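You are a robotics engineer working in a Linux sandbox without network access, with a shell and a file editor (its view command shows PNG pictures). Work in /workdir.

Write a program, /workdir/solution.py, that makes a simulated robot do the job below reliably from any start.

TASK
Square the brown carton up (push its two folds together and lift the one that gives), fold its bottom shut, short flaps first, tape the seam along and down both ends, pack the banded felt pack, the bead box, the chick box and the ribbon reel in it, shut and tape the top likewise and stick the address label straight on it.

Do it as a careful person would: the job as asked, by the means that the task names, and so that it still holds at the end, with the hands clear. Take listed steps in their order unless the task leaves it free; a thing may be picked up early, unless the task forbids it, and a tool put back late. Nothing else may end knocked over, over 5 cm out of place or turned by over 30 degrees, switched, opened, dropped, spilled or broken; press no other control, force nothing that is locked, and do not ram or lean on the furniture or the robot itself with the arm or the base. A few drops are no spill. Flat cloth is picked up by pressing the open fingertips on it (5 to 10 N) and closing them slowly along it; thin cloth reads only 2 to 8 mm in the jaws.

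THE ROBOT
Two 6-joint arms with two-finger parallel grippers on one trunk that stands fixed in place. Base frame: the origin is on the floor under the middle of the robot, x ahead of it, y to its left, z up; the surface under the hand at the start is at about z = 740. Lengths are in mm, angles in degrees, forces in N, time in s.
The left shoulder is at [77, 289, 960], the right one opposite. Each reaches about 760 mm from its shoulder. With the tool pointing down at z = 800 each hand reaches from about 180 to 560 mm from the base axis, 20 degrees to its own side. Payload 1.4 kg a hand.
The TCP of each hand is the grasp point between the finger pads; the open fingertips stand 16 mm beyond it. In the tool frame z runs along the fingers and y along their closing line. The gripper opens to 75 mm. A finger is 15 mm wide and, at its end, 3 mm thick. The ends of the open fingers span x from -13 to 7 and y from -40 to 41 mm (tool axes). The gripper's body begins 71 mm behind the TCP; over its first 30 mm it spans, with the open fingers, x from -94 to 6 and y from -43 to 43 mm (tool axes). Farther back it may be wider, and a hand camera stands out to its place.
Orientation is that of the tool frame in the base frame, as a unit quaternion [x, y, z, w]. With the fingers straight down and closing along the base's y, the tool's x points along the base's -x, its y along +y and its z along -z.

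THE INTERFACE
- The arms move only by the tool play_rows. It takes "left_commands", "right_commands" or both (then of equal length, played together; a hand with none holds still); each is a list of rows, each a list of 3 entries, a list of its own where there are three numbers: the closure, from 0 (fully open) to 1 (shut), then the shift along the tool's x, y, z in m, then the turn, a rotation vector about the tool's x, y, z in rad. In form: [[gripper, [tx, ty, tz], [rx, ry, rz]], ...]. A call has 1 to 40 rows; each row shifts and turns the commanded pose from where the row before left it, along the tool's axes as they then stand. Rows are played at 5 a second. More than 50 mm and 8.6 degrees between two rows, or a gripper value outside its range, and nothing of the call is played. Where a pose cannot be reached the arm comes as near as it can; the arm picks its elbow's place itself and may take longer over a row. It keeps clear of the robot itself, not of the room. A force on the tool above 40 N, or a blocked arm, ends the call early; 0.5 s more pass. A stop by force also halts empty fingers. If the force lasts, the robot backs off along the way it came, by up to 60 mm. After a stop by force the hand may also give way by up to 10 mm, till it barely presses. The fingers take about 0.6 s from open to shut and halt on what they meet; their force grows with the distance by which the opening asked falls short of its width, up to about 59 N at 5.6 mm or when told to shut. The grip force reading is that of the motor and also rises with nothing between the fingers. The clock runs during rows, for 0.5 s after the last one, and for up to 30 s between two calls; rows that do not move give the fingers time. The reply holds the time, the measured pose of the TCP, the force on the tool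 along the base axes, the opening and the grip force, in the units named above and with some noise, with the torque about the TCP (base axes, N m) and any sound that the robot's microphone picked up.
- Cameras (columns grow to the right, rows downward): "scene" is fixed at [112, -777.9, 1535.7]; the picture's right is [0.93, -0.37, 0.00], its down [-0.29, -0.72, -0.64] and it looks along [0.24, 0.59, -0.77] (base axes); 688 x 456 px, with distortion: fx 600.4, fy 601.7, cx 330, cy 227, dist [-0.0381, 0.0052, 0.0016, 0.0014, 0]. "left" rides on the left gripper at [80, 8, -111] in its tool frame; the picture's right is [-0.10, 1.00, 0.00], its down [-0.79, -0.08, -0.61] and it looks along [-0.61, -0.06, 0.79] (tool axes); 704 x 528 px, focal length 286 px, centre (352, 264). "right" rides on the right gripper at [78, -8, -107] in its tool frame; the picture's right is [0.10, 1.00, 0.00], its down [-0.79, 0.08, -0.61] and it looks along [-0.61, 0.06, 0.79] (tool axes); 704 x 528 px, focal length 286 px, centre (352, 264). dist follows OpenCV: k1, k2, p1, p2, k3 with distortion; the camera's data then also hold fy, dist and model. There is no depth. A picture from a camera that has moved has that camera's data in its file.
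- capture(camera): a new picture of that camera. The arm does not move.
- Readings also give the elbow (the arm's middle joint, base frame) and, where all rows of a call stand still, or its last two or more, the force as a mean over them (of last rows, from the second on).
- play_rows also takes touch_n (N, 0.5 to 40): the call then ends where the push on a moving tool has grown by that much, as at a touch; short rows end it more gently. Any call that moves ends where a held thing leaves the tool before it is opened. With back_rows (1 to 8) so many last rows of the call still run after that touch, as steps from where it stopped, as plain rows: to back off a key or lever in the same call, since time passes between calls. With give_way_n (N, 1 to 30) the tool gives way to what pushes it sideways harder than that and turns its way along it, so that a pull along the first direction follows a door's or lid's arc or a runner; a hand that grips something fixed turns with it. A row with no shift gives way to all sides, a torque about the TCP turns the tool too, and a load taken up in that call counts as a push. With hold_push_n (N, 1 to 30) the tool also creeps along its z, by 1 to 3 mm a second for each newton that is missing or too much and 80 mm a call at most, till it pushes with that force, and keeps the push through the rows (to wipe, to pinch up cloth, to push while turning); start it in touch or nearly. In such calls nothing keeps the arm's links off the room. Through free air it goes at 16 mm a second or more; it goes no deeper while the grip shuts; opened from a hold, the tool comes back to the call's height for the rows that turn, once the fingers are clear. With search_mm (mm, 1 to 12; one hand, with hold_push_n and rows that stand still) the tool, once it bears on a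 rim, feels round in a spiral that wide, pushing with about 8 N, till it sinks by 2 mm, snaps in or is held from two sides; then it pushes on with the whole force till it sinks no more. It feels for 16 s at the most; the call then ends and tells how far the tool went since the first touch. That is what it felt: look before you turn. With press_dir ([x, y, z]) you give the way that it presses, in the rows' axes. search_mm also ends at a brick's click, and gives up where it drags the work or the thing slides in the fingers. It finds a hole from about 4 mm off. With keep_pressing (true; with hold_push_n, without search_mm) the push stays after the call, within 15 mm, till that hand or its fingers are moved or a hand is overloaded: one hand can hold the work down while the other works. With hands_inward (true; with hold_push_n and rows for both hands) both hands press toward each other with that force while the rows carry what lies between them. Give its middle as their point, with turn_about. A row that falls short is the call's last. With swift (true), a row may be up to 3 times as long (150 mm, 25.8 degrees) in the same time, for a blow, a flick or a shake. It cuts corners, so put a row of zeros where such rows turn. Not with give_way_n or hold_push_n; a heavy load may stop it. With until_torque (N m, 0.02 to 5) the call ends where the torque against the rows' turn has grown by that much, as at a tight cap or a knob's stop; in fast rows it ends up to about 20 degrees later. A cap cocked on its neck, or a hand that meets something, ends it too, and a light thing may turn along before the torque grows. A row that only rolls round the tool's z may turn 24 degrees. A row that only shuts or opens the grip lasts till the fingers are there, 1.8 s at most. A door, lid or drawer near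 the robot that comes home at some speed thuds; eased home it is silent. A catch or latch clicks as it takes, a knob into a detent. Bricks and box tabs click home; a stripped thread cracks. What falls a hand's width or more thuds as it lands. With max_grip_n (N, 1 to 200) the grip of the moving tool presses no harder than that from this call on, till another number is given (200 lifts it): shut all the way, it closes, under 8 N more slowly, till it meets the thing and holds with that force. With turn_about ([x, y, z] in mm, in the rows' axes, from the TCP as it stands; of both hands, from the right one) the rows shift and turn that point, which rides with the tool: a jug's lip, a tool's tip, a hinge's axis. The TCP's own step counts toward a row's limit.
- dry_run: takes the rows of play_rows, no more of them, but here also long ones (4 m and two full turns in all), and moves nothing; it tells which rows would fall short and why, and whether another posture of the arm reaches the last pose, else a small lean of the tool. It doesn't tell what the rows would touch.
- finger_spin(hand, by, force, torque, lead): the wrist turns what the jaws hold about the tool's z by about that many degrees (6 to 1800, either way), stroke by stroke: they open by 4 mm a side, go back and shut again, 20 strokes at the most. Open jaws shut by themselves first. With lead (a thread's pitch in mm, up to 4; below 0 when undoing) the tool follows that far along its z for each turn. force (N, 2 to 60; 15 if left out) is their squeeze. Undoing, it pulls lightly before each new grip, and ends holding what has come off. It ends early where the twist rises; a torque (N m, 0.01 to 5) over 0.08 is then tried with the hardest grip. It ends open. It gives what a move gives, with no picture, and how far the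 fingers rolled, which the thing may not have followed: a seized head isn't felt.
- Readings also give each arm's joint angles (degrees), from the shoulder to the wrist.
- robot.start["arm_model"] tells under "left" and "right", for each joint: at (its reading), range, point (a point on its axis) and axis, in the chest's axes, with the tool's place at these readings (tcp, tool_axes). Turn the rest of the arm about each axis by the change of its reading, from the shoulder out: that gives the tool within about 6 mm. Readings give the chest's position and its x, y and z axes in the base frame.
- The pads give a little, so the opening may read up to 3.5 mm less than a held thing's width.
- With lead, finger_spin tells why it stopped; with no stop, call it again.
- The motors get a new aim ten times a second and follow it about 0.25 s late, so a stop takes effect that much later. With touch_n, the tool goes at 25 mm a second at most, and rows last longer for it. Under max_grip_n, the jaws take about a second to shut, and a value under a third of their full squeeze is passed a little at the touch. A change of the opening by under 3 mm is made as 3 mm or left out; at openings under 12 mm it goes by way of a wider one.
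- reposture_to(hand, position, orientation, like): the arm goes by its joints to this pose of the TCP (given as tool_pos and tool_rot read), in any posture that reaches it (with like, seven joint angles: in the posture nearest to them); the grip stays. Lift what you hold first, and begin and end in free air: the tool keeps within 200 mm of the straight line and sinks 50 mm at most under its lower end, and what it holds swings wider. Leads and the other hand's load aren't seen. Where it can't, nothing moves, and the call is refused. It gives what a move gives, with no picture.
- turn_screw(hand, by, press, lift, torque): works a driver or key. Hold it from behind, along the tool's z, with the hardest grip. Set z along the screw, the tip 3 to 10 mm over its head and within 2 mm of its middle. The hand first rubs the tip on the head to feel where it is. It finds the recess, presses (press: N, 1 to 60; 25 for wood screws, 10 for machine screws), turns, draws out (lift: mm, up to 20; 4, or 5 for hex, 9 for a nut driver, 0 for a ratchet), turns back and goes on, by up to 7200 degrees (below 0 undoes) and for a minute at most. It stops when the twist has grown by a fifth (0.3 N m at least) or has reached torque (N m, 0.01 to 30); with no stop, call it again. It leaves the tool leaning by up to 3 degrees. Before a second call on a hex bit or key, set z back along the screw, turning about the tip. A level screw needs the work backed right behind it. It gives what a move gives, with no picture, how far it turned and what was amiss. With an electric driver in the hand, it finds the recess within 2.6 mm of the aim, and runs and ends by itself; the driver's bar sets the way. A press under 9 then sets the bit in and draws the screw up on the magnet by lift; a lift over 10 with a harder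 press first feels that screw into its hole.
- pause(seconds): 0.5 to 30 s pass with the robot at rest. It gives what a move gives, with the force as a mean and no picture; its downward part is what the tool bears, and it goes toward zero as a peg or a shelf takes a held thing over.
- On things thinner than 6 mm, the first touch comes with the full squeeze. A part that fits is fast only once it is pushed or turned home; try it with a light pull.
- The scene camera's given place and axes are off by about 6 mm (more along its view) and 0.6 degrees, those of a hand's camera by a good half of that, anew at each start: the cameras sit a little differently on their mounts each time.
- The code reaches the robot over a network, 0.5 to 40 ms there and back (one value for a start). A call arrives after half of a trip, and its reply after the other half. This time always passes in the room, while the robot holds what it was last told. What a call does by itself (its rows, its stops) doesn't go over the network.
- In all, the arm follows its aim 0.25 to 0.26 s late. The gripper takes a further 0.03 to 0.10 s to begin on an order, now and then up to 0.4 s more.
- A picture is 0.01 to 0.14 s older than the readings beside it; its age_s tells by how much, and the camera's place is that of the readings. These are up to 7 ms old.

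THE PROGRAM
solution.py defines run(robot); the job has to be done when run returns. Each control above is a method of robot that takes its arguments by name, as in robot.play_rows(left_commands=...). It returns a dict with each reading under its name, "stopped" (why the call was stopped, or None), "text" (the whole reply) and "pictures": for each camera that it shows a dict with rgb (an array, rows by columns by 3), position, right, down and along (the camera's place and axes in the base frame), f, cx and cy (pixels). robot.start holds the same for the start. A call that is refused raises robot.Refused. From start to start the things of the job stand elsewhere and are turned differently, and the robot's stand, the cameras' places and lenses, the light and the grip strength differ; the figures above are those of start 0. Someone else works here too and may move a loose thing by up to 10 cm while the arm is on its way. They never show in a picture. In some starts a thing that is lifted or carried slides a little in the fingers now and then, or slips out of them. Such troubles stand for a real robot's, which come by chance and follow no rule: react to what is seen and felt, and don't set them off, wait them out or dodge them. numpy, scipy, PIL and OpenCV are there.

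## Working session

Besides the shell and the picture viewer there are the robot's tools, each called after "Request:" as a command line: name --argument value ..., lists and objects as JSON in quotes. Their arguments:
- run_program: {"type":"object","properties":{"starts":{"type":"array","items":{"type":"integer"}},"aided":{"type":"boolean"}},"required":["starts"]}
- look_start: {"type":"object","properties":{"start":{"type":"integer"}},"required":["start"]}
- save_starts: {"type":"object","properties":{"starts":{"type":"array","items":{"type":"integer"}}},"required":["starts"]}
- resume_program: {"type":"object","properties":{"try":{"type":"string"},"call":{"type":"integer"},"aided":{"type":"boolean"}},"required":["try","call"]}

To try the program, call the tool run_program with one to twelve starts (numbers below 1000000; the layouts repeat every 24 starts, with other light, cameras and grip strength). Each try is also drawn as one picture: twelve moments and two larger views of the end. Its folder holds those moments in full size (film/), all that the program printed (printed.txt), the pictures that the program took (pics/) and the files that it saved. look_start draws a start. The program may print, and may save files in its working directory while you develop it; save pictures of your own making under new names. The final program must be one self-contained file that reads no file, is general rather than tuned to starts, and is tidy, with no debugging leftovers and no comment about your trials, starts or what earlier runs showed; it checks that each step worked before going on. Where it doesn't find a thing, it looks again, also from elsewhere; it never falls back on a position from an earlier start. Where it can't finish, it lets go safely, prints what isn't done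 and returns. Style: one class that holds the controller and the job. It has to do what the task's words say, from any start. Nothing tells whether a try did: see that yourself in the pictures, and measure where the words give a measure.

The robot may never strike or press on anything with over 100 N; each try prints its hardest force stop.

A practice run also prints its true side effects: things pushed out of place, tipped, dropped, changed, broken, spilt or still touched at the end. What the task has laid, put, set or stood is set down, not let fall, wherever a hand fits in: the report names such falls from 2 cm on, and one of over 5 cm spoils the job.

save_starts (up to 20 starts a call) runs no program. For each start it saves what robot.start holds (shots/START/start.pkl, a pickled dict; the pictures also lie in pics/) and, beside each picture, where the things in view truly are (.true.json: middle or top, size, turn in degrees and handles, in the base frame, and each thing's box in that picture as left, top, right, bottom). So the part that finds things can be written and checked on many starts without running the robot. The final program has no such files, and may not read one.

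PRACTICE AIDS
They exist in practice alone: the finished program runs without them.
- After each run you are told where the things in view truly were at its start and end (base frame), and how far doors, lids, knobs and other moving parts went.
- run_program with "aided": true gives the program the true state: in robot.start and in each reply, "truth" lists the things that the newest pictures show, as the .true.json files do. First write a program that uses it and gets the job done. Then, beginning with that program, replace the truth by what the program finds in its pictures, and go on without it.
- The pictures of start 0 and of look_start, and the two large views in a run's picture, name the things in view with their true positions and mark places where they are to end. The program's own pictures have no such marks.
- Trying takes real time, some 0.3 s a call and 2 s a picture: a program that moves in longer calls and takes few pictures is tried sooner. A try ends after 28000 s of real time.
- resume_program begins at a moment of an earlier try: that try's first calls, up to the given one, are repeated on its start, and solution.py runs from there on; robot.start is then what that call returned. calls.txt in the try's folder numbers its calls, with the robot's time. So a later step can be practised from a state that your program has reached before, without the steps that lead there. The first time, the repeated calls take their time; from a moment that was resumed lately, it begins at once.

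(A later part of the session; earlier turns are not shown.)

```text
truly, at the start (base frame, mm): brown carton middle [448.0, -254.0, 742.0], turned -96.0 degrees; banded felt pack middle [545.0, 8.0, 753.0], turned -87.0 degrees; brown carton inside top [406.0, -250.0, 818.0], turned -96.0 degrees; bead box middle [583.0, 121.0, 754.0], turned 19.0 degrees; chick box middle [466.0, 107.0, 757.0], turned 8.0 degrees; ribbon reel middle [367.0, 96.0, 752.0], turned 146.0 degrees; address label middle [638.0, 5.0, 815.0], turned -90.0 degrees; brown carton left bottom flap middle [369.0, -211.0, 748.0], turned to 0.0 degrees (shut 90.0, open 0.0); brown carton front bottom flap middle [362.0, -245.0, 742.0], turned to 0.0 degrees (shut 90.0, open 0.0); brown carton left wall middle [451.0, -219.0, 748.0], turned to 2.0 degrees (shut 90.0, open 0.0); brown carton back bottom flap middle [347.0, -394.0, 751.0], turned to 0.0 degrees (shut 90.0, open 0.0); brown carton left top flap middle [533.0, -227.0, 748.0], turned to 0.0 degrees (shut 90.0, open 0.0); brown carton front top flap middle [533.0, -262.0, 742.0], turned to 0.0 degrees (shut 90.0, open 0.0); brown carton back wall middle [433.0, -403.0, 751.0], turned to 178.0 degrees (shut 90.0, open 0.0); brown carton back top flap middle [519.0, -411.0, 751.0], turned to 0.0 degrees (shut 90.0, open 0.0); label feeder middle [664.0, 5.0, 777.0], turned -90.0 degrees
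truly, at the end (base frame, mm): brown carton middle [448.0, -254.0, 742.0], turned -96.0 degrees; banded felt pack middle [552.0, -66.0, 753.0], turned -87.0 degrees; brown carton inside top [406.0, -250.0, 818.0], turned -96.0 degrees; bead box middle [580.0, 118.0, 754.0], turned 10.0 degrees; chick box middle [465.0, 109.0, 757.0], turned 10.0 degrees; address label middle [638.0, 5.0, 815.0], turned -90.0 degrees; brown carton back bottom flap middle [347.0, -394.0, 751.0], turned to 0.0 degrees (shut 90.0, open 0.0); brown carton back wall middle [433.0, -403.0, 751.0], turned to 178.0 degrees (shut 90.0, open 0.0); brown carton front bottom flap middle [362.0, -245.0, 742.0], turned to 0.0 degrees (shut 90.0, open 0.0); brown carton back top flap middle [519.0, -411.0, 751.0], turned to 0.0 degrees (shut 90.0, open 0.0); brown carton left bottom flap middle [369.0, -211.0, 748.0], turned to 0.0 degrees (shut 90.0, open 0.0); brown carton left wall middle [451.0, -219.0, 748.0], turned to 2.0 degrees (shut 90.0, open 0.0); brown carton front top flap middle [533.0, -262.0, 742.0], turned to 0.0 degrees (shut 90.0, open 0.0); brown carton left top flap middle [533.0, -227.0, 748.0], turned to 0.0 degrees (shut 90.0, open 0.0); red tape gun middle [446.0, -675.0, 769.0], turned 20.0 degrees
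truly, parts that move: brown carton left bottom flap turns from 90 (shut) to 0 (open) degrees: 0 at the start, 0 to 0 on the way, 0 at the end; brown carton front bottom flap turns from 90 (shut) to 0 (open) degrees: 0 at the start, 0 to 0 on the way, 0 at the end; brown carton left wall turns from 90 (shut) to 0 (open) degrees: 2 at the start, 2 to 2 on the way, 2 at the end; brown carton back bottom flap turns from 90 (shut) to 0 (open) degrees: 0 at the start, 0 to 0 on the way, 0 at the end; brown carton left top flap turns from 90 (shut) to 0 (open) degrees: 0 at the start, 0 to 0 on the way, 0 at the end; brown carton front top flap turns from 90 (shut) to 0 (open) degrees: 0 at the start, 0 to 0 on the way, 0 at the end; brown carton back wall turns from 90 (shut) to 0 (open) degrees: 178 at the start, 178 to 178 on the way, 178 at the end; brown carton back top flap turns from 90 (shut) to 0 (open) degrees: 0 at the start, 0 to 0 on the way, 0 at the end
Trouble while trying to move the felt pack out of the way: the fingers missed the felt pack.
Trouble while trying to move the felt pack out of the way: the fingers missed the felt pack.
Trouble while trying to move the felt pack out of the way: the fingers missed the felt pack.
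Trouble while trying to move the felt pack out of the way: the fingers missed the felt pack.
Trouble while trying to move the felt pack out of the way: the fingers missed the felt pack.
Trouble while trying to move the felt pack out of the way: the fingers missed the felt pack.
Giving up: Stuck('6 attempts to move the felt pack out of the way have failed'). Not done: square the carton up; stand it bottom up; fold the bottom's short flaps; crease the bottom's short flaps; fold the bottom's long flaps; tape the bottom; lay the carton down; stand it top up; pack the felt pack; pack the bead box; pack the chick box; pack the ribbon reel; choose a place for the packed carton; fold the top's short flaps; crease the top's short flaps; fold the top's long flaps; tape the top; put the tape gun back; stick the label on; take the hands away.

start 207: the program ran to its end; ended at 1178 s after 662 calls; force stops 0; side effects: none; picture: runs/141_start207/film.png
truly, at the start (base frame, mm): brown carton middle [504.0, -326.0, 742.0], turned -101.0 degrees; banded felt pack middle [522.0, 56.0, 753.0], turned 160.0 degrees; brown carton inside top [463.0, -317.0, 818.0], turned -101.0 degrees; bead box middle [429.0, -54.0, 754.0], turned 8.0 degrees; chick box middle [573.0, -135.0, 757.0], turned 174.0 degrees; ribbon reel middle [362.0, 141.0, 752.0], turned 72.0 degrees; address label middle [652.0, 41.0, 815.0], turned -103.0 degrees; brown carton left bottom flap middle [430.0, -275.0, 748.0], turned to 0.0 degrees (shut 90.0, open 0.0); brown carton front bottom flap middle [419.0, -308.0, 742.0], turned to 0.0 degrees (shut 90.0, open 0.0); brown carton back bottom flap middle [390.0, -455.0, 751.0], turned to 0.0 degrees (shut 90.0, open 0.0);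 brown carton left wall middle [511.0, -291.0, 748.0], turned to 2.0 degrees (shut 90.0, open 0.0); brown carton right bottom flap middle [386.0, -491.0, 744.0], turned to -0.0 degrees (shut 90.0, open 0.0); brown carton back wall middle [474.0, -472.0, 751.0], turned to 178.0 degrees (shut 90.0, open 0.0); brown carton right wall middle [467.0, -507.0, 744.0], turned to 2.0 degrees (shut 90.0, open 0.0); brown carton left top flap middle [592.0, -307.0, 748.0], turned to 0.0 degrees (shut 90.0, open 0.0); brown carton front top flap middle [589.0, -343.0, 742.0], turned to 0.0 degrees (shut 90.0, open 0.0)
truly, at the end (base frame, mm): brown carton middle [392.0, -165.0, 790.0], turned 141.0 degrees; address label middle [420.0, -125.0, 840.0], turned -129.0 degrees; brown carton front top flap middle [416.0, -135.0, 838.0], turned to 90.2 degrees (shut 90.0, open 0.0); brown carton left top flap middle [495.0, -150.0, 834.0], turned to 89.9 degrees (shut 90.0, open 0.0); brown carton left wall middle [526.0, -173.0, 790.0], turned to 88.2 degrees (shut 90.0, open 0.0); brown carton right top flap middle [381.0, -57.0, 833.0], turned to 92.2 degrees (shut 90.0, open 0.0); brown carton back top flap middle [461.0, -72.0, 838.0], turned to 90.1 degrees (shut 90.0, open 0.0); brown carton right wall middle [351.0, -34.0, 790.0], turned to 88.2 degrees (shut 90.0, open 0.0)
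truly, parts that move: brown carton left bottom flap turns from 90 (shut) to 0 (open) degrees: 0 at the start, 0 to 148.5 on the way, 89.7 at the end; brown carton front bottom flap turns from 90 (shut) to 0 (open) degrees: 0 at the start, 0 to 90.3 on the way, 90 at the end; brown carton back bottom flap turns from 90 (shut) to 0 (open) degrees: 0 at the start, -16.9 to 90.3 on the way, 89.9 at the end; brown carton left wall turns from 90 (shut) to 0 (open) degrees: 2 at the start, 2 to 135 on the way, 88.2 at the end; brown carton right bottom flap turns from 90 (shut) to 0 (open) degrees: -0 at the start, -0 to 143.8 on the way, 89.7 at the end; brown carton back wall turns from 90 (shut) to 0 (open) degrees: 178 at the start, 45 to 178 on the way, 91.8 at the end; brown carton right wall turns from 90 (shut) to 0 (open) degrees: 2 at the start, 2 to 135 on the way, 88.2 at the end; brown carton left top flap turns from 90 (shut) to 0 (open) degrees: 0 at the start, -11.8 to 145.7 on the way, 89.9 at the end
Trouble while trying to move the chick box out of the way: the chick box isn't between the fingers.
Trouble while trying to take the tape gun: the hands find no way to the gun.
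The carton is packed, taped and labelled.

start 208: the program ran to its end; ended at 950 s after 507 calls; force stops 0; side effects: none; picture: runs/141_start208/film.png
truly, at the start (base frame, mm): brown carton middle [491.0, -267.0, 742.0], turned -20.0 degrees; banded felt pack middle [532.0, 167.0, 753.0], turned -68.0 degrees; brown carton inside top [477.0, -307.0, 818.0], turned -20.0 degrees; bead box middle [384.0, -63.0, 754.0], turned 158.0 degrees; chick box middle [454.0, 33.0, 757.0], turned -11.0 degrees; ribbon reel middle [377.0, 174.0, 752.0], turned 122.0 degrees; address label middle [656.0, 50.0, 815.0], turned -117.0 degrees; brown carton left bottom flap middle [430.0, -333.0, 748.0], turned to 0.0 degrees (shut 90.0, open 0.0); brown carton left wall middle [458.0, -256.0, 748.0], turned to 2.0 degrees (shut 90.0, open 0.0); brown carton front bottom flap middle [462.0, -349.0, 742.0], turned to 0.0 degrees (shut 90.0, open 0.0); brown carton left top flap middle [485.0, -178.0, 748.0], turned to 0.0 degrees (shut 90.0, open 0.0); brown carton front top flap middle [520.0, -186.0, 742.0], turned to 0.0 degrees (shut 90.0, open 0.0); brown carton back bottom flap middle [603.0, -399.0, 751.0], turned to 0.0 degrees (shut 90.0, open 0.0); brown carton back wall middle [632.0, -318.0, 751.0], turned to 178.0 degrees (shut 90.0, open 0.0); brown carton back top flap middle [661.0, -236.0, 751.0], turned to 0.0 degrees (shut 90.0, open 0.0); brown carton right top flap middle [693.0, -252.0, 744.0], turned to -0.0 degrees (shut 90.0, open 0.0)
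truly, at the end (base frame, mm): brown carton middle [375.0, -182.0, 864.0], turned -36.0 degrees; banded felt pack middle [532.0, 167.0, 753.0], turned -68.0 degrees; bead box middle [356.0, 100.0, 754.0], turned -1.0 degrees; chick box middle [476.0, 70.0, 757.0], turned -59.0 degrees; address label middle [656.0, 50.0, 815.0], turned -117.0 degrees; brown carton front bottom flap middle [393.0, -158.0, 935.0], turned to 53.1 degrees (shut 90.0, open 0.0); brown carton right bottom flap middle [479.0, -163.0, 910.0], turned to 87.7 degrees (shut 90.0, open 0.0); brown carton right wall middle [510.0, -185.0, 864.0], turned to 90.6 degrees (shut 90.0, open 0.0); brown carton front top flap middle [376.0, -182.0, 778.0], turned to 0.9 degrees (shut 90.0, open 0.0); brown carton left bottom flap middle [360.0, -76.0, 909.0], turned to 88.1 degrees (shut 90.0, open 0.0); brown carton back bottom flap middle [446.0, -82.0, 935.0], turned to 53.0 degrees (shut 90.0, open 0.0); brown carton right top flap middle [510.0, -185.0, 782.0], turned to 0.5 degrees (shut 90.0, open 0.0); brown carton left wall middle [329.0, -54.0, 864.0], turned to 90.6 degrees (shut 90.0, open 0.0); brown carton back wall middle [464.0, -57.0, 864.0], turned to 89.4 degrees (shut 90.0, open 0.0); brown carton left top flap middle [329.0, -54.0, 782.0], turned to 0.2 degrees (shut 90.0, open 0.0)
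truly, parts that move: brown carton left bottom flap turns from 90 (shut) to 0 (open) degrees: 0 at the start, 0 to 145.2 on the way, 88.1 at the end; brown carton left wall turns from 90 (shut) to 0 (open) degrees: 2 at the start, 2 to 135 on the way, 90.6 at the end; brown carton front bottom flap turns from 90 (shut) to 0 (open) degrees: 0 at the start, -2.1 to 90.3 on the way, 53.1 at the end; brown carton left top flap turns from 90 (shut) to 0 (open) degrees: 0 at the start, 0 to 0.5 on the way, 0.2 at the end; brown carton front top flap turns from 90 (shut) to 0 (open) degrees: 0 at the start, -1.3 to 1.5 on the way, 0.9 at the end; brown carton back bottom flap turns from 90 (shut) to 0 (open) degrees: 0 at the start, -17.2 to 90.3 on the way, 53 at the end; brown carton back wall turns from 90 (shut) to 0 (open) degrees: 178 at the start, 45 to 178 on the way, 89.4 at the end; brown carton back top flap turns from 90 (shut) to 0 (open) degrees: 0 at the start, 0 to 2.9 on the way, 1.2 at the end
Trouble while trying to tape the bottom: the gun has slipped out of the fingers.
Trouble while trying to turn the tape gun to the hand: the gun can't be found as it should be.
Trouble while trying to turn the tape gun to the hand: the gun can't be found as it should be.
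Trouble while trying to turn the tape gun to the hand: the gun can't be found as it should be.
Trouble while trying to turn the tape gun to the hand: the gun can't be found as it should be.
Trouble while trying to turn the tape gun to the hand: the gun can't be found as it should be.
Trouble while trying to turn the tape gun to the hand: the gun can't be found as it should be.
Giving up: Stuck('6 attempts to turn the tape gun to the hand have failed'). Not done: tape the bottom; lay the carton down; stand it top up; pack the felt pack; pack the bead box; pack the chick box; pack the ribbon reel; choose a place for the packed carton; fold the top's short flaps; crease the top's short flaps; fold the top's long flaps; tape the top; put the tape gun back; stick the label on; take the hands away.

start 209: the program ran to its end; ended at 1132 s after 618 calls; force stops 0; side effects: none; picture: runs/141_start209/film.png
truly, at the start (base frame, mm): banded felt pack middle [432.0, 65.0, 753.0], turned 89.0 degrees; brown carton inside top [511.0, -180.0, 818.0], turned -141.0 degrees; bead box middle [324.0, 1.0, 754.0], turned -38.0 degrees; chick box middle [607.0, 26.0, 757.0], turned 177.0 degrees; ribbon reel middle [384.0, 195.0, 752.0], turned 126.0 degrees; address label middle [590.0, 160.0, 815.0], turned -64.0 degrees; brown carton back bottom flap middle [367.0, -241.0, 751.0], turned to 0.0 degrees (shut 90.0, open 0.0); brown carton right bottom flap middle [342.0, -266.0, 744.0], turned to -0.0 degrees (shut 90.0, open 0.0); brown carton back wall middle [422.0, -307.0, 751.0], turned to 178.0 degrees (shut 90.0, open 0.0); brown carton front bottom flap middle [483.0, -146.0, 742.0], turned to 0.0 degrees (shut 90.0, open 0.0); brown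 carton back top flap middle [476.0, -374.0, 751.0], turned to 0.0 degrees (shut 90.0, open 0.0); brown carton left bottom flap middle [513.0, -127.0, 748.0], turned to 0.0 degrees (shut 90.0, open 0.0); brown carton left wall middle [565.0, -190.0, 748.0], turned to 2.0 degrees (shut 90.0, open 0.0); brown carton front top flap middle [592.0, -280.0, 742.0], turned to 0.0 degrees (shut 90.0, open 0.0); brown carton left top flap middle [617.0, -254.0, 748.0], turned to 0.0 degrees (shut 90.0, open 0.0); red tape gun middle [507.0, -592.0, 769.0], turned 28.0 degrees
truly, at the end (base frame, mm): brown carton middle [384.0, -167.0, 790.0], turned 141.0 degrees; address label middle [413.0, -128.0, 840.0], turned -129.0 degrees; brown carton front top flap middle [408.0, -137.0, 838.0], turned to 90.3 degrees (shut 90.0, open 0.0); brown carton left top flap middle [488.0, -154.0, 834.0], turned to 90.2 degrees (shut 90.0, open 0.0); red tape gun middle [498.0, -594.0, 769.0], turned 27.0 degrees; brown carton left wall middle [518.0, -177.0, 790.0], turned to 88.8 degrees (shut 90.0, open 0.0); brown carton back top flap middle [455.0, -76.0, 838.0], turned to 90.2 degrees (shut 90.0, open 0.0); brown carton right top flap middle [375.0, -59.0, 833.0], turned to 91.2 degrees (shut 90.0, open 0.0); brown carton right wall middle [345.0, -36.0, 790.0], turned to 88.8 degrees (shut 90.0, open 0.0)
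truly, parts that move: brown carton back bottom flap turns from 90 (shut) to 0 (open) degrees: 0 at the start, -18.6 to 90.3 on the way, 90 at the end; brown carton right bottom flap turns from 90 (shut) to 0 (open) degrees: -0 at the start, -0 to 149.3 on the way, 89.7 at the end; brown carton back wall turns from 90 (shut) to 0 (open) degrees: 178 at the start, 45 to 178 on the way, 91.2 at the end; brown carton front bottom flap turns from 90 (shut) to 0 (open) degrees: 0 at the start, -8.9 to 90.3 on the way, 90 at the end; brown carton back top flap turns from 90 (shut) to 0 (open) degrees: 0 at the start, 0 to 90.4 on the way, 90.2 at the end; brown carton left bottom flap turns from 90 (shut) to 0 (open) degrees: 0 at the start, 0 to 146 on the way, 89.7 at the end; brown carton left wall turns from 90 (shut) to 0 (open) degrees: 2 at the start, 2 to 135 on the way, 88.8 at the end; brown carton front top flap turns from 90 (shut) to 0 (open) degrees: 0 at the start, 0 to 90.4 on the way, 90.3 at the end
The carton is packed, taped and labelled.

start 210: the program ran to its end; ended at 488 s after 253 calls; force stops 0; side effects: none; picture: runs/141_start210/film.png
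truly, at the start (base frame, mm): brown carton middle [377.0, -207.0, 742.0], turned -84.0 degrees; banded felt pack middle [361.0, 54.0, 753.0], turned -86.0 degrees; brown carton inside top [335.0, -211.0, 818.0], turned -84.0 degrees; bead box middle [220.0, 243.0, 754.0], turned 93.0 degrees; chick box middle [263.0, 48.0, 757.0], turned 44.0 degrees; ribbon reel middle [311.0, 202.0, 752.0], turned 116.0 degrees; address label middle [516.0, 98.0, 815.0], turned -104.0 degrees; brown carton left bottom flap middle [291.0, -180.0, 748.0], turned to 0.0 degrees (shut 90.0, open 0.0); brown carton left wall middle [373.0, -172.0, 748.0], turned to 2.0 degrees (shut 90.0, open 0.0); brown carton front bottom flap middle [291.0, -216.0, 742.0], turned to 0.0 degrees (shut 90.0, open 0.0); brown carton left top flap middle [455.0, -164.0, 748.0], turned to 0.0 degrees (shut 90.0, open 0.0); brown carton front top flap middle [462.0, -199.0, 742.0], turned to 0.0 degrees (shut 90.0, open 0.0); brown carton back bottom flap middle [305.0, -365.0, 751.0], turned to 0.0 degrees (shut 90.0, open 0.0); brown carton back wall middle [391.0, -356.0, 751.0], turned to 178.0 degrees (shut 90.0, open 0.0); brown carton right bottom flap middle [313.0, -399.0, 744.0], turned to -0.0 degrees (shut 90.0, open 0.0); brown carton right wall middle [395.0, -391.0, 744.0], turned to 2.0 degrees (shut 90.0, open 0.0)
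truly, at the end (base frame, mm): brown carton middle [416.0, -189.0, 864.0], turned -38.0 degrees; banded felt pack middle [457.0, 246.0, 753.0], turned 30.0 degrees; bead box middle [220.0, 243.0, 754.0], turned 93.0 degrees; chick box middle [263.0, 48.0, 757.0], turned 44.0 degrees; ribbon reel middle [311.0, 202.0, 752.0], turned 116.0 degrees; address label middle [516.0, 98.0, 815.0], turned -104.0 degrees; brown carton front bottom flap middle [416.0, -189.0, 950.0], turned to 0.0 degrees (shut 90.0, open 0.0); brown carton right bottom flap middle [535.0, -182.0, 935.0], turned to 45.6 degrees (shut 90.0, open 0.0); red tape gun middle [382.0, -586.0, 769.0], turned 24.0 degrees; brown carton right wall middle [555.0, -200.0, 864.0], turned to 86.2 degrees (shut 90.0, open 0.0); brown carton front top flap middle [416.0, -189.0, 778.0], turned to 0.3 degrees (shut 90.0, open 0.0); brown carton left bottom flap middle [379.0, -64.0, 946.0], turned to 1.4 degrees (shut 90.0, open 0.0); brown carton left wall middle [378.0, -63.0, 864.0], turned to 86.2 degrees (shut 90.0, open 0.0); brown carton back bottom flap middle [520.0, -70.0, 950.0], turned to -6.6 degrees (shut 90.0, open 0.0); brown carton right top flap middle [555.0, -200.0, 782.0], turned to -0.1 degrees (shut 90.0, open 0.0); brown carton back wall middle [517.0, -74.0, 864.0], turned to 93.8 degrees (shut 90.0, open 0.0)
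truly, parts that move: brown carton left bottom flap turns from 90 (shut) to 0 (open) degrees: 0 at the start, -0.1 to 7.7 on the way, 1.4 at the end; brown carton left wall turns from 90 (shut) to 0 (open) degrees: 2 at the start, 2 to 135 on the way, 86.2 at the end; brown carton front bottom flap turns from 90 (shut) to 0 (open) degrees: 0 at the start, 0 to 0.1 on the way, 0 at the end; brown carton left top flap turns from 90 (shut) to 0 (open) degrees: 0 at the start, 0 to 0 on the way, -0 at the end; brown carton front top flap turns from 90 (shut) to 0 (open) degrees: 0 at the start, 0 to 1.5 on the way, 0.3 at the end; brown carton back bottom flap turns from 90 (shut) to 0 (open) degrees: 0 at the start, -18.8 to 0 on the way, -6.6 at the end; brown carton back wall turns from 90 (shut) to 0 (open) degrees: 178 at the start, 45 to 178 on the way, 93.8 at the end; brown carton right bottom flap turns from 90 (shut) to 0 (open) degrees: -0 at the start, -0.6 to 83.5 on the way, 45.6 at the end
Trouble while trying to fold the bottom's short flaps: the carton isn't where it was.
Giving up: Stuck("6 attempts to fold the bottom's short flaps have failed"). Not done: fold the bottom's short flaps; crease the bottom's short flaps; fold the bottom's long flaps; tape the bottom; lay the carton down; stand it top up; pack the felt pack; pack the bead box; pack the chick box; pack the ribbon reel; choose a place for the packed carton; fold the top's short flaps; crease the top's short flaps; fold the top's long flaps; tape the top; put the tape gun back; stick the label on; take the hands away.

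start 211: the program ran to its end; ended at 1119 s after 622 calls; force stops 0; side effects: none; picture: runs/141_start211/film.png
truly, at the start (base frame, mm): banded felt pack middle [486.0, 285.0, 753.0], turned -82.0 degrees; brown carton inside top [461.0, -82.0, 818.0], turned -94.0 degrees; bead box middle [377.0, 93.0, 754.0], turned 120.0 degrees; chick box middle [356.0, 211.0, 757.0], turned 140.0 degrees; ribbon reel middle [369.0, 346.0, 752.0], turned 164.0 degrees; address label middle [669.0, 175.0, 815.0], turned -98.0 degrees; brown carton front bottom flap middle [417.0, -79.0, 742.0], turned to 0.0 degrees (shut 90.0, open 0.0); brown carton left bottom flap middle [423.0, -44.0, 748.0], turned to 0.0 degrees (shut 90.0, open 0.0); brown carton back bottom flap middle [408.0, -229.0, 751.0], turned to 0.0 degrees (shut 90.0, open 0.0); brown carton right bottom flap middle [410.0, -264.0, 744.0], turned to -0.0 degrees (shut 90.0, open 0.0); brown carton left wall middle [505.0, -50.0, 748.0], turned to 2.0 degrees (shut 90.0, open 0.0); brown carton back wall middle [494.0, -234.0, 751.0], turned to 178.0 degrees (shut 90.0, open 0.0); brown carton left top flap middle [588.0, -55.0, 748.0], turned to 0.0 degrees (shut 90.0, open 0.0); brown carton front top flap middle [589.0, -90.0, 742.0], turned to 0.0 degrees (shut 90.0, open 0.0); brown carton back top flap middle [580.0, -240.0, 751.0], turned to 0.0 degrees (shut 90.0, open 0.0)
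truly, at the end (base frame, mm): brown carton middle [388.0, -172.0, 790.0], turned 141.0 degrees; address label middle [413.0, -132.0, 840.0], turned -129.0 degrees; brown carton front top flap middle [412.0, -142.0, 838.0], turned to 90.3 degrees (shut 90.0, open 0.0); red tape gun middle [527.0, -468.0, 769.0], turned 14.0 degrees; brown carton left top flap middle [492.0, -158.0, 834.0], turned to 89.9 degrees (shut 90.0, open 0.0); brown carton left wall middle [522.0, -181.0, 790.0], turned to 88.8 degrees (shut 90.0, open 0.0); brown carton back top flap middle [458.0, -80.0, 838.0], turned to 90.2 degrees (shut 90.0, open 0.0); brown carton right top flap middle [378.0, -64.0, 832.0], turned to 93.6 degrees (shut 90.0, open 0.0); brown carton right wall middle [348.0, -41.0, 790.0], turned to 88.8 degrees (shut 90.0, open 0.0)
truly, parts that move: brown carton front bottom flap turns from 90 (shut) to 0 (open) degrees: 0 at the start, -1.8 to 90.4 on the way, 90 at the end; brown carton left bottom flap turns from 90 (shut) to 0 (open) degrees: 0 at the start, 0 to 149.6 on the way, 89.7 at the end; brown carton back bottom flap turns from 90 (shut) to 0 (open) degrees: 0 at the start, -17.3 to 90.3 on the way, 89.9 at the end; brown carton right bottom flap turns from 90 (shut) to 0 (open) degrees: -0 at the start, -0 to 146.7 on the way, 89.7 at the end; brown carton left wall turns from 90 (shut) to 0 (open) degrees: 2 at the start, 2 to 135 on the way, 88.8 at the end; brown carton back wall turns from 90 (shut) to 0 (open) degrees: 178 at the start, 45 to 178 on the way, 91.2 at the end; brown carton left top flap turns from 90 (shut) to 0 (open) degrees: 0 at the start, -11.6 to 146.5 on the way, 89.9 at the end; brown carton front top flap turns from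 90 (shut) to 0 (open) degrees: 0 at the start, 0 to 90.4 on the way, 90.3 at the end
Trouble while trying to move the bead box out of the way: the bead box isn't between the fingers.
The carton is packed, taped and labelled.
```

```bash
cd /workdir; cp solution.py v141.py; ls runs/141_start202 runs/141_start202/film; ls runs/141_start202/pics | tail -12; tail -8 runs/141_start202/calls.txt; for s in 200 202 206 208 210; do stat -c '%w %y' runs/141_start$s/printed.txt runs/141_start$s/pics/000_scene.png; done
```

```text
runs/141_start202:
calls.txt
film
film.png
pics
printed.txt
solution.py

runs/141_start202/film:
00_0s.png
01_50s.png
02_101s.png
03_167s.png
04_236s.png
05_377s.png
06_529s.png
07_765s.png
08_899s.png
09_1117s.png
10_1329s.png
11_1593s.png
897_right.json
897_right.png
902_right.json
902_right.png
905_left.json
905_left.png
913_left.json
913_left.png
932_left.json
932_left.png
933_right.json
933_right.png
864 1582.2 s play_rows
865 1584.3 s play_rows
866 1585.1 s reposture_to
867 1585.8 s reposture_to
868 1589.1 s play_rows
869 1589.2 s capture
870 1589.2 s capture
871 1592.5 s play_rows
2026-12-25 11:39:20.013552269 +0000 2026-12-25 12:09:45.271068971 +0000
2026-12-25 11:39:20.028993524 +0000 1970-01-01 00:00:00.000000000 +0000
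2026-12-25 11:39:19.109369942 +0000 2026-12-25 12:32:54.397159987 +0000
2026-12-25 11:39:19.140993481 +0000 1970-01-01 00:00:00.000000000 +0000
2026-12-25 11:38:57.768992460 +0000 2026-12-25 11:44:07.257007255 +0000
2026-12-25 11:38:57.812992462 +0000 1970-01-01 00:00:00.000000000 +0000
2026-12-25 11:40:01.498657207 +0000 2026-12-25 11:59:59.605052783 +0000
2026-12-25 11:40:01.500995506 +0000 1970-01-01 00:00:00.000000000 +0000
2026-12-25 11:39:56.524706855 +0000 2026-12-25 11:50:30.853025593 +0000
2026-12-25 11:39:56.556995270 +0000 1970-01-01 00:00:00.000000000 +0000
```

View /workdir/runs/141_start202/film.png

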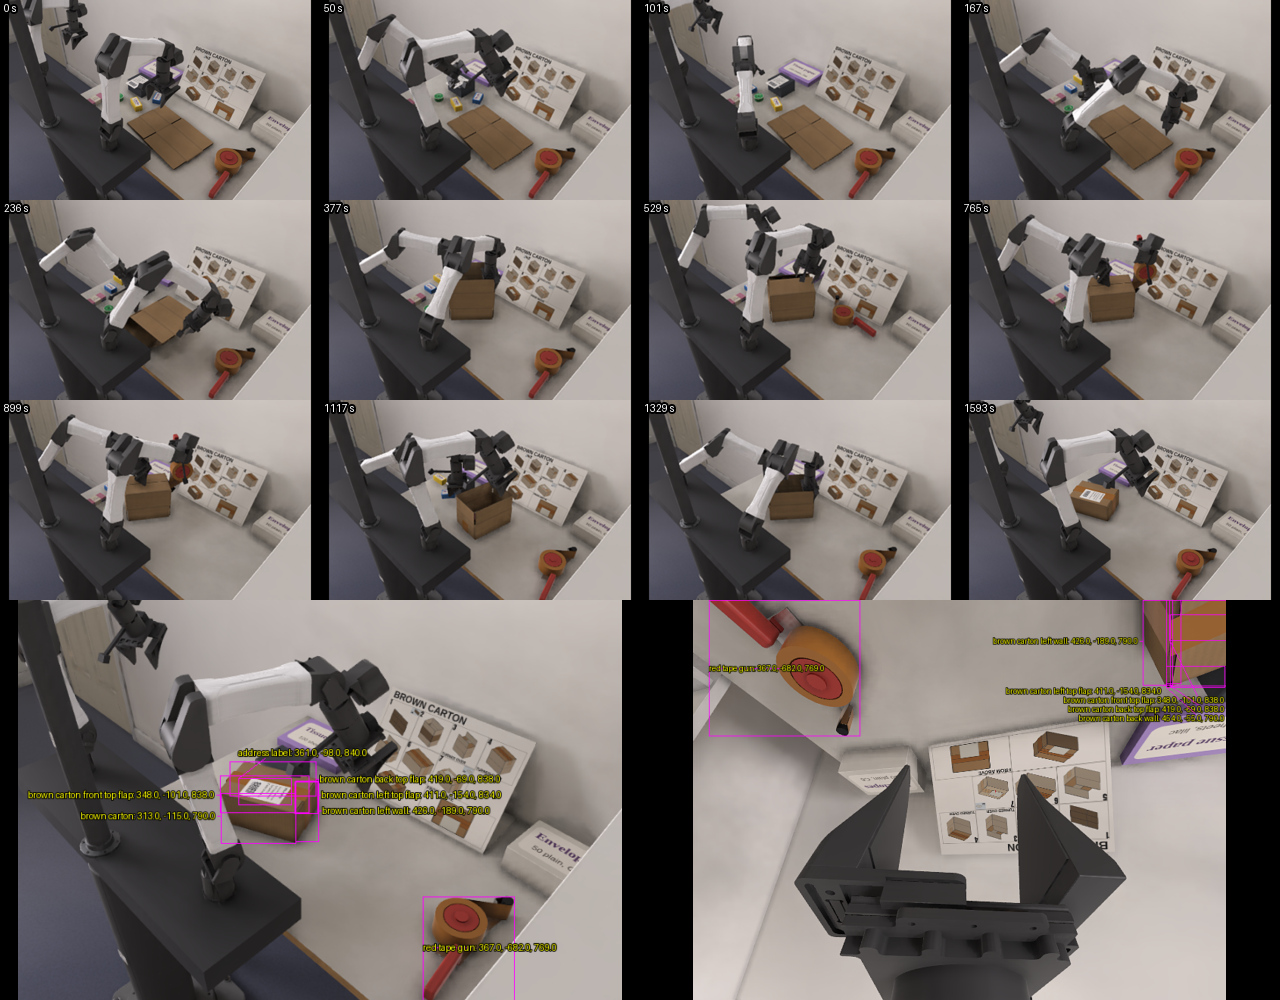

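```bash
cd /workdir; tail -42 runs/141_start202/calls.txt | tr '\n' ';'; echo; cd runs/141_start202/pics; ls *.png | sort -n | tail -14 | tr '\n' ' '; ls *.png | wc -l; for f in $(ls *.png | sort -n | tail -14); do stat -c '%n %w %y' $f; done; cd /workdir; for s in 200 201 202 203 204 205 206 207 208 209 210 211; do stat -c '%n %y' runs/141_start$s/printed.txt; done
cat > /tmp/mont.py <<'E'
import sys,glob,cv2,numpy as np,os,re
run,start=sys.argv[1:3]; a,b=map(int,sys.argv[3:5]); w=int(sys.argv[5]) if len(sys.argv)>5 else 4
F=sorted(glob.glob(f'/workdir/runs/{int(run):03d}_start{start}/pics/*.png'),key=lambda f:int(os.path.basename(f).split('_')[0]))
F=F[a:b if b else None]; I=[]
for f in F:
    im=cv2.resize(cv2.imread(f),(1400//w,1050//w),interpolation=cv2.INTER_AREA); cv2.putText(im,os.path.basename(f)[:-4],(4,16),0,.5,(0,255,255),1); I.append(im)
while len(I)%w: I.append(0*I[0])
cv2.imwrite('/workdir/v/o.png',np.vstack([np.hstack(I[i:i+w]) for i in range(0,len(I),w)]))
E
python3 /tmp/mont.py 141 202 -12 0
```

```text
830 1512.8 s play_rows;831 1518.6 s play_rows;832 1518.6 s capture;833 1520.0 s play_rows;834 1521.7 s play_rows;835 1522.4 s play_rows;836 1522.4 s capture;837 1523.6 s play_rows;838 1525.2 s play_rows;839 1526.7 s play_rows;840 1528.0 s play_rows;841 1528.0 s capture;842 1532.9 s play_rows;843 1536.8 s play_rows;844 1536.8 s capture;845 1537.7 s play_rows;846 1539.6 s play_rows;847 1540.8 s play_rows;848 1541.5 s play_rows;849 1542.6 s play_rows;850 1546.3 s play_rows;851 1549.4 s play_rows;852 1549.4 s capture;853 1550.8 s play_rows;854 1551.6 s play_rows;855 1555.1 s play_rows;856 1557.0 s play_rows;857 1563.4 s play_rows;858 1564.5 s play_rows;859 1568.2 s play_rows;860 1570.3 s play_rows;861 1575.0 s play_rows;862 1575.8 s play_rows;863 1581.5 s play_rows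;864 1582.2 s play_rows;865 1584.3 s play_rows;866 1585.1 s reposture_to;867 1585.8 s reposture_to;868 1589.1 s play_rows;869 1589.2 s capture;870 1589.2 s capture;871 1592.5 s play_rows;
825_right.png 827_right.png 829_right.png 832_left.png 840_right.png 889_left.png 890_right.png 893_right.png 897_right.png 902_right.png 905_left.png 913_left.png 932_left.png 933_right.png 193
825_right.png 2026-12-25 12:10:47.421083753 +0000 1970-01-01 00:00:00.000000000 +0000
827_right.png 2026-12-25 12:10:49.085083833 +0000 1970-01-01 00:00:00.000000000 +0000
829_right.png 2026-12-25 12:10:51.689083957 +0000 1970-01-01 00:00:00.000000000 +0000
832_left.png 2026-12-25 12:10:56.213084173 +0000 1970-01-01 00:00:00.000000000 +0000
840_right.png 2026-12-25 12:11:21.785085396 +0000 1970-01-01 00:00:00.000000000 +0000
889_left.png 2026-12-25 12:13:39.321091971 +0000 1970-01-01 00:00:00.000000000 +0000
890_right.png 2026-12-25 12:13:39.853091996 +0000 1970-01-01 00:00:00.000000000 +0000
893_right.png 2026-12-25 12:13:47.305092353 +0000 1970-01-01 00:00:00.000000000 +0000
897_right.png 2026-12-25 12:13:51.053092532 +0000 1970-01-01 00:00:00.000000000 +0000
902_right.png 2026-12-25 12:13:57.909092860 +0000 1970-01-01 00:00:00.000000000 +0000
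905_left.png 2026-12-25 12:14:04.445093172 +0000 1970-01-01 00:00:00.000000000 +0000
913_left.png 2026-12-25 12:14:21.769094000 +0000 1970-01-01 00:00:00.000000000 +0000
932_left.png 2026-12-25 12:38:37.821163609 +0000 1970-01-01 00:00:00.000000000 +0000
933_right.png 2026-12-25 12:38:38.369163635 +0000 1970-01-01 00:00:00.000000000 +0000
runs/141_start200/printed.txt 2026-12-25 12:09:45.271068971 +0000
runs/141_start201/printed.txt 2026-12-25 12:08:56.301588161 +0000
runs/141_start202/printed.txt 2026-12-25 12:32:54.397159987 +0000
runs/141_start203/printed.txt 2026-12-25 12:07:34.804285090 +0000
runs/141_start204/printed.txt 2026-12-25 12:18:47.325106695 +0000
runs/141_start205/printed.txt 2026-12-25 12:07:04.115698101 +0000
runs/141_start206/printed.txt 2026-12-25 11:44:07.257007255 +0000
runs/141_start207/printed.txt 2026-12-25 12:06:38.097071834 +0000
runs/141_start208/printed.txt 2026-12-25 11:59:59.605052783 +0000
runs/141_start209/printed.txt 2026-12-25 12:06:10.595144949 +0000
runs/141_start210/printed.txt 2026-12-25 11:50:30.853025593 +0000
runs/141_start211/printed.txt 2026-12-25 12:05:38.753068997 +0000
```

View /workdir/v/o.png

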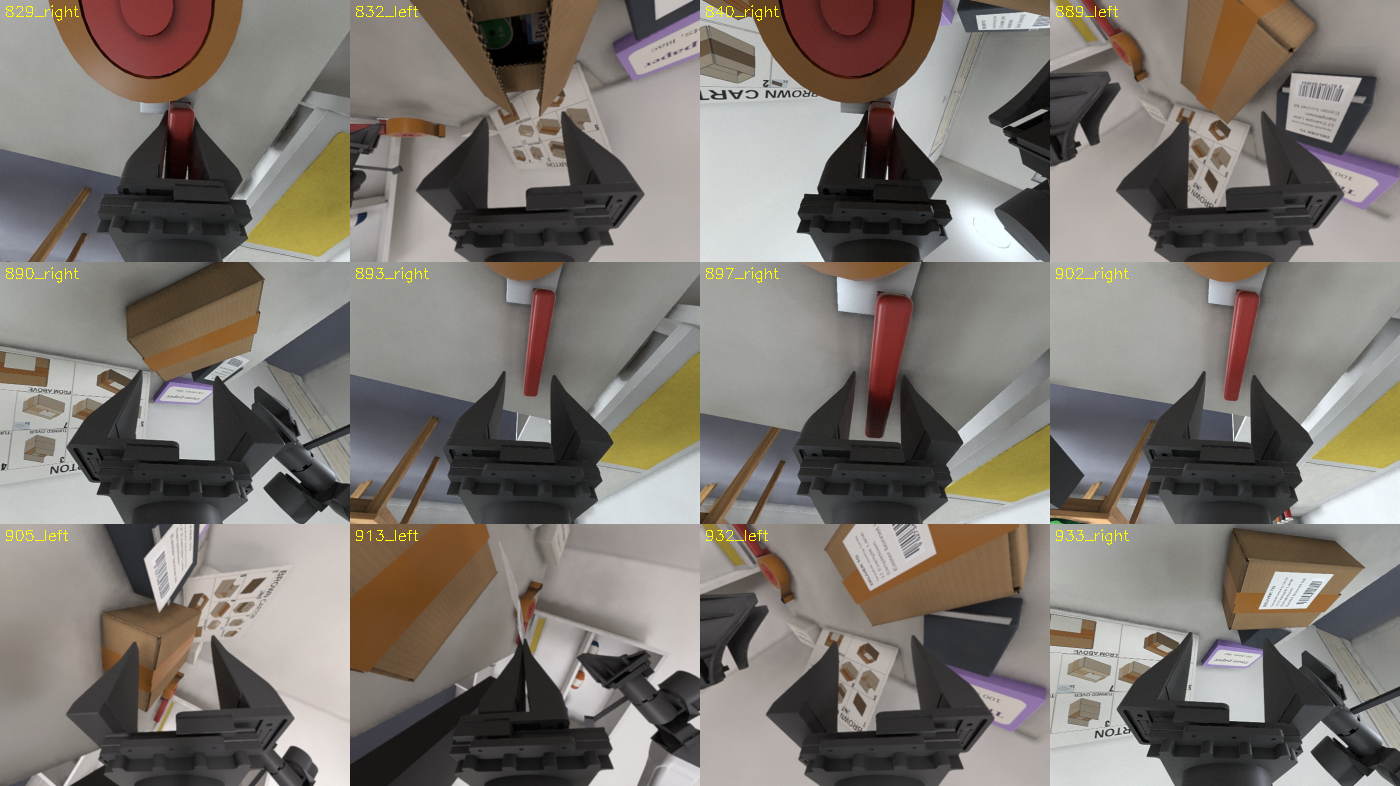

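```bash
cd /workdir; tail -22 runs/141_start200/calls.txt | tr '\n' ';'; echo; ls runs/141_start206/pics/*.png | wc -l; python3 /tmp/mont.py 141 206 19 39 5; cp v/o.png v/a.png; python3 - <<'E'
import cv2,numpy as np
I=[cv2.imread('/workdir/runs/141_start%d/film.png'%k) for k in (208,210)]
cv2.imwrite('/workdir/v/b.png',I[0]); cv2.imwrite('/workdir/v/c.png',I[1])
E
```

```text
701 1239.5 s play_rows;702 1243.0 s play_rows;703 1243.1 s capture;704 1244.6 s play_rows;705 1245.3 s play_rows;706 1248.8 s play_rows;707 1251.0 s play_rows;708 1257.7 s play_rows;709 1258.8 s play_rows;710 1262.5 s play_rows;711 1264.6 s play_rows;712 1267.9 s play_rows;713 1268.9 s play_rows;714 1277.4 s play_rows;715 1279.9 s play_rows;716 1280.7 s play_rows;717 1289.2 s play_rows;718 1296.5 s play_rows;719 1299.6 s play_rows;720 1299.6 s capture;721 1299.7 s capture;722 1302.8 s play_rows;
48
```

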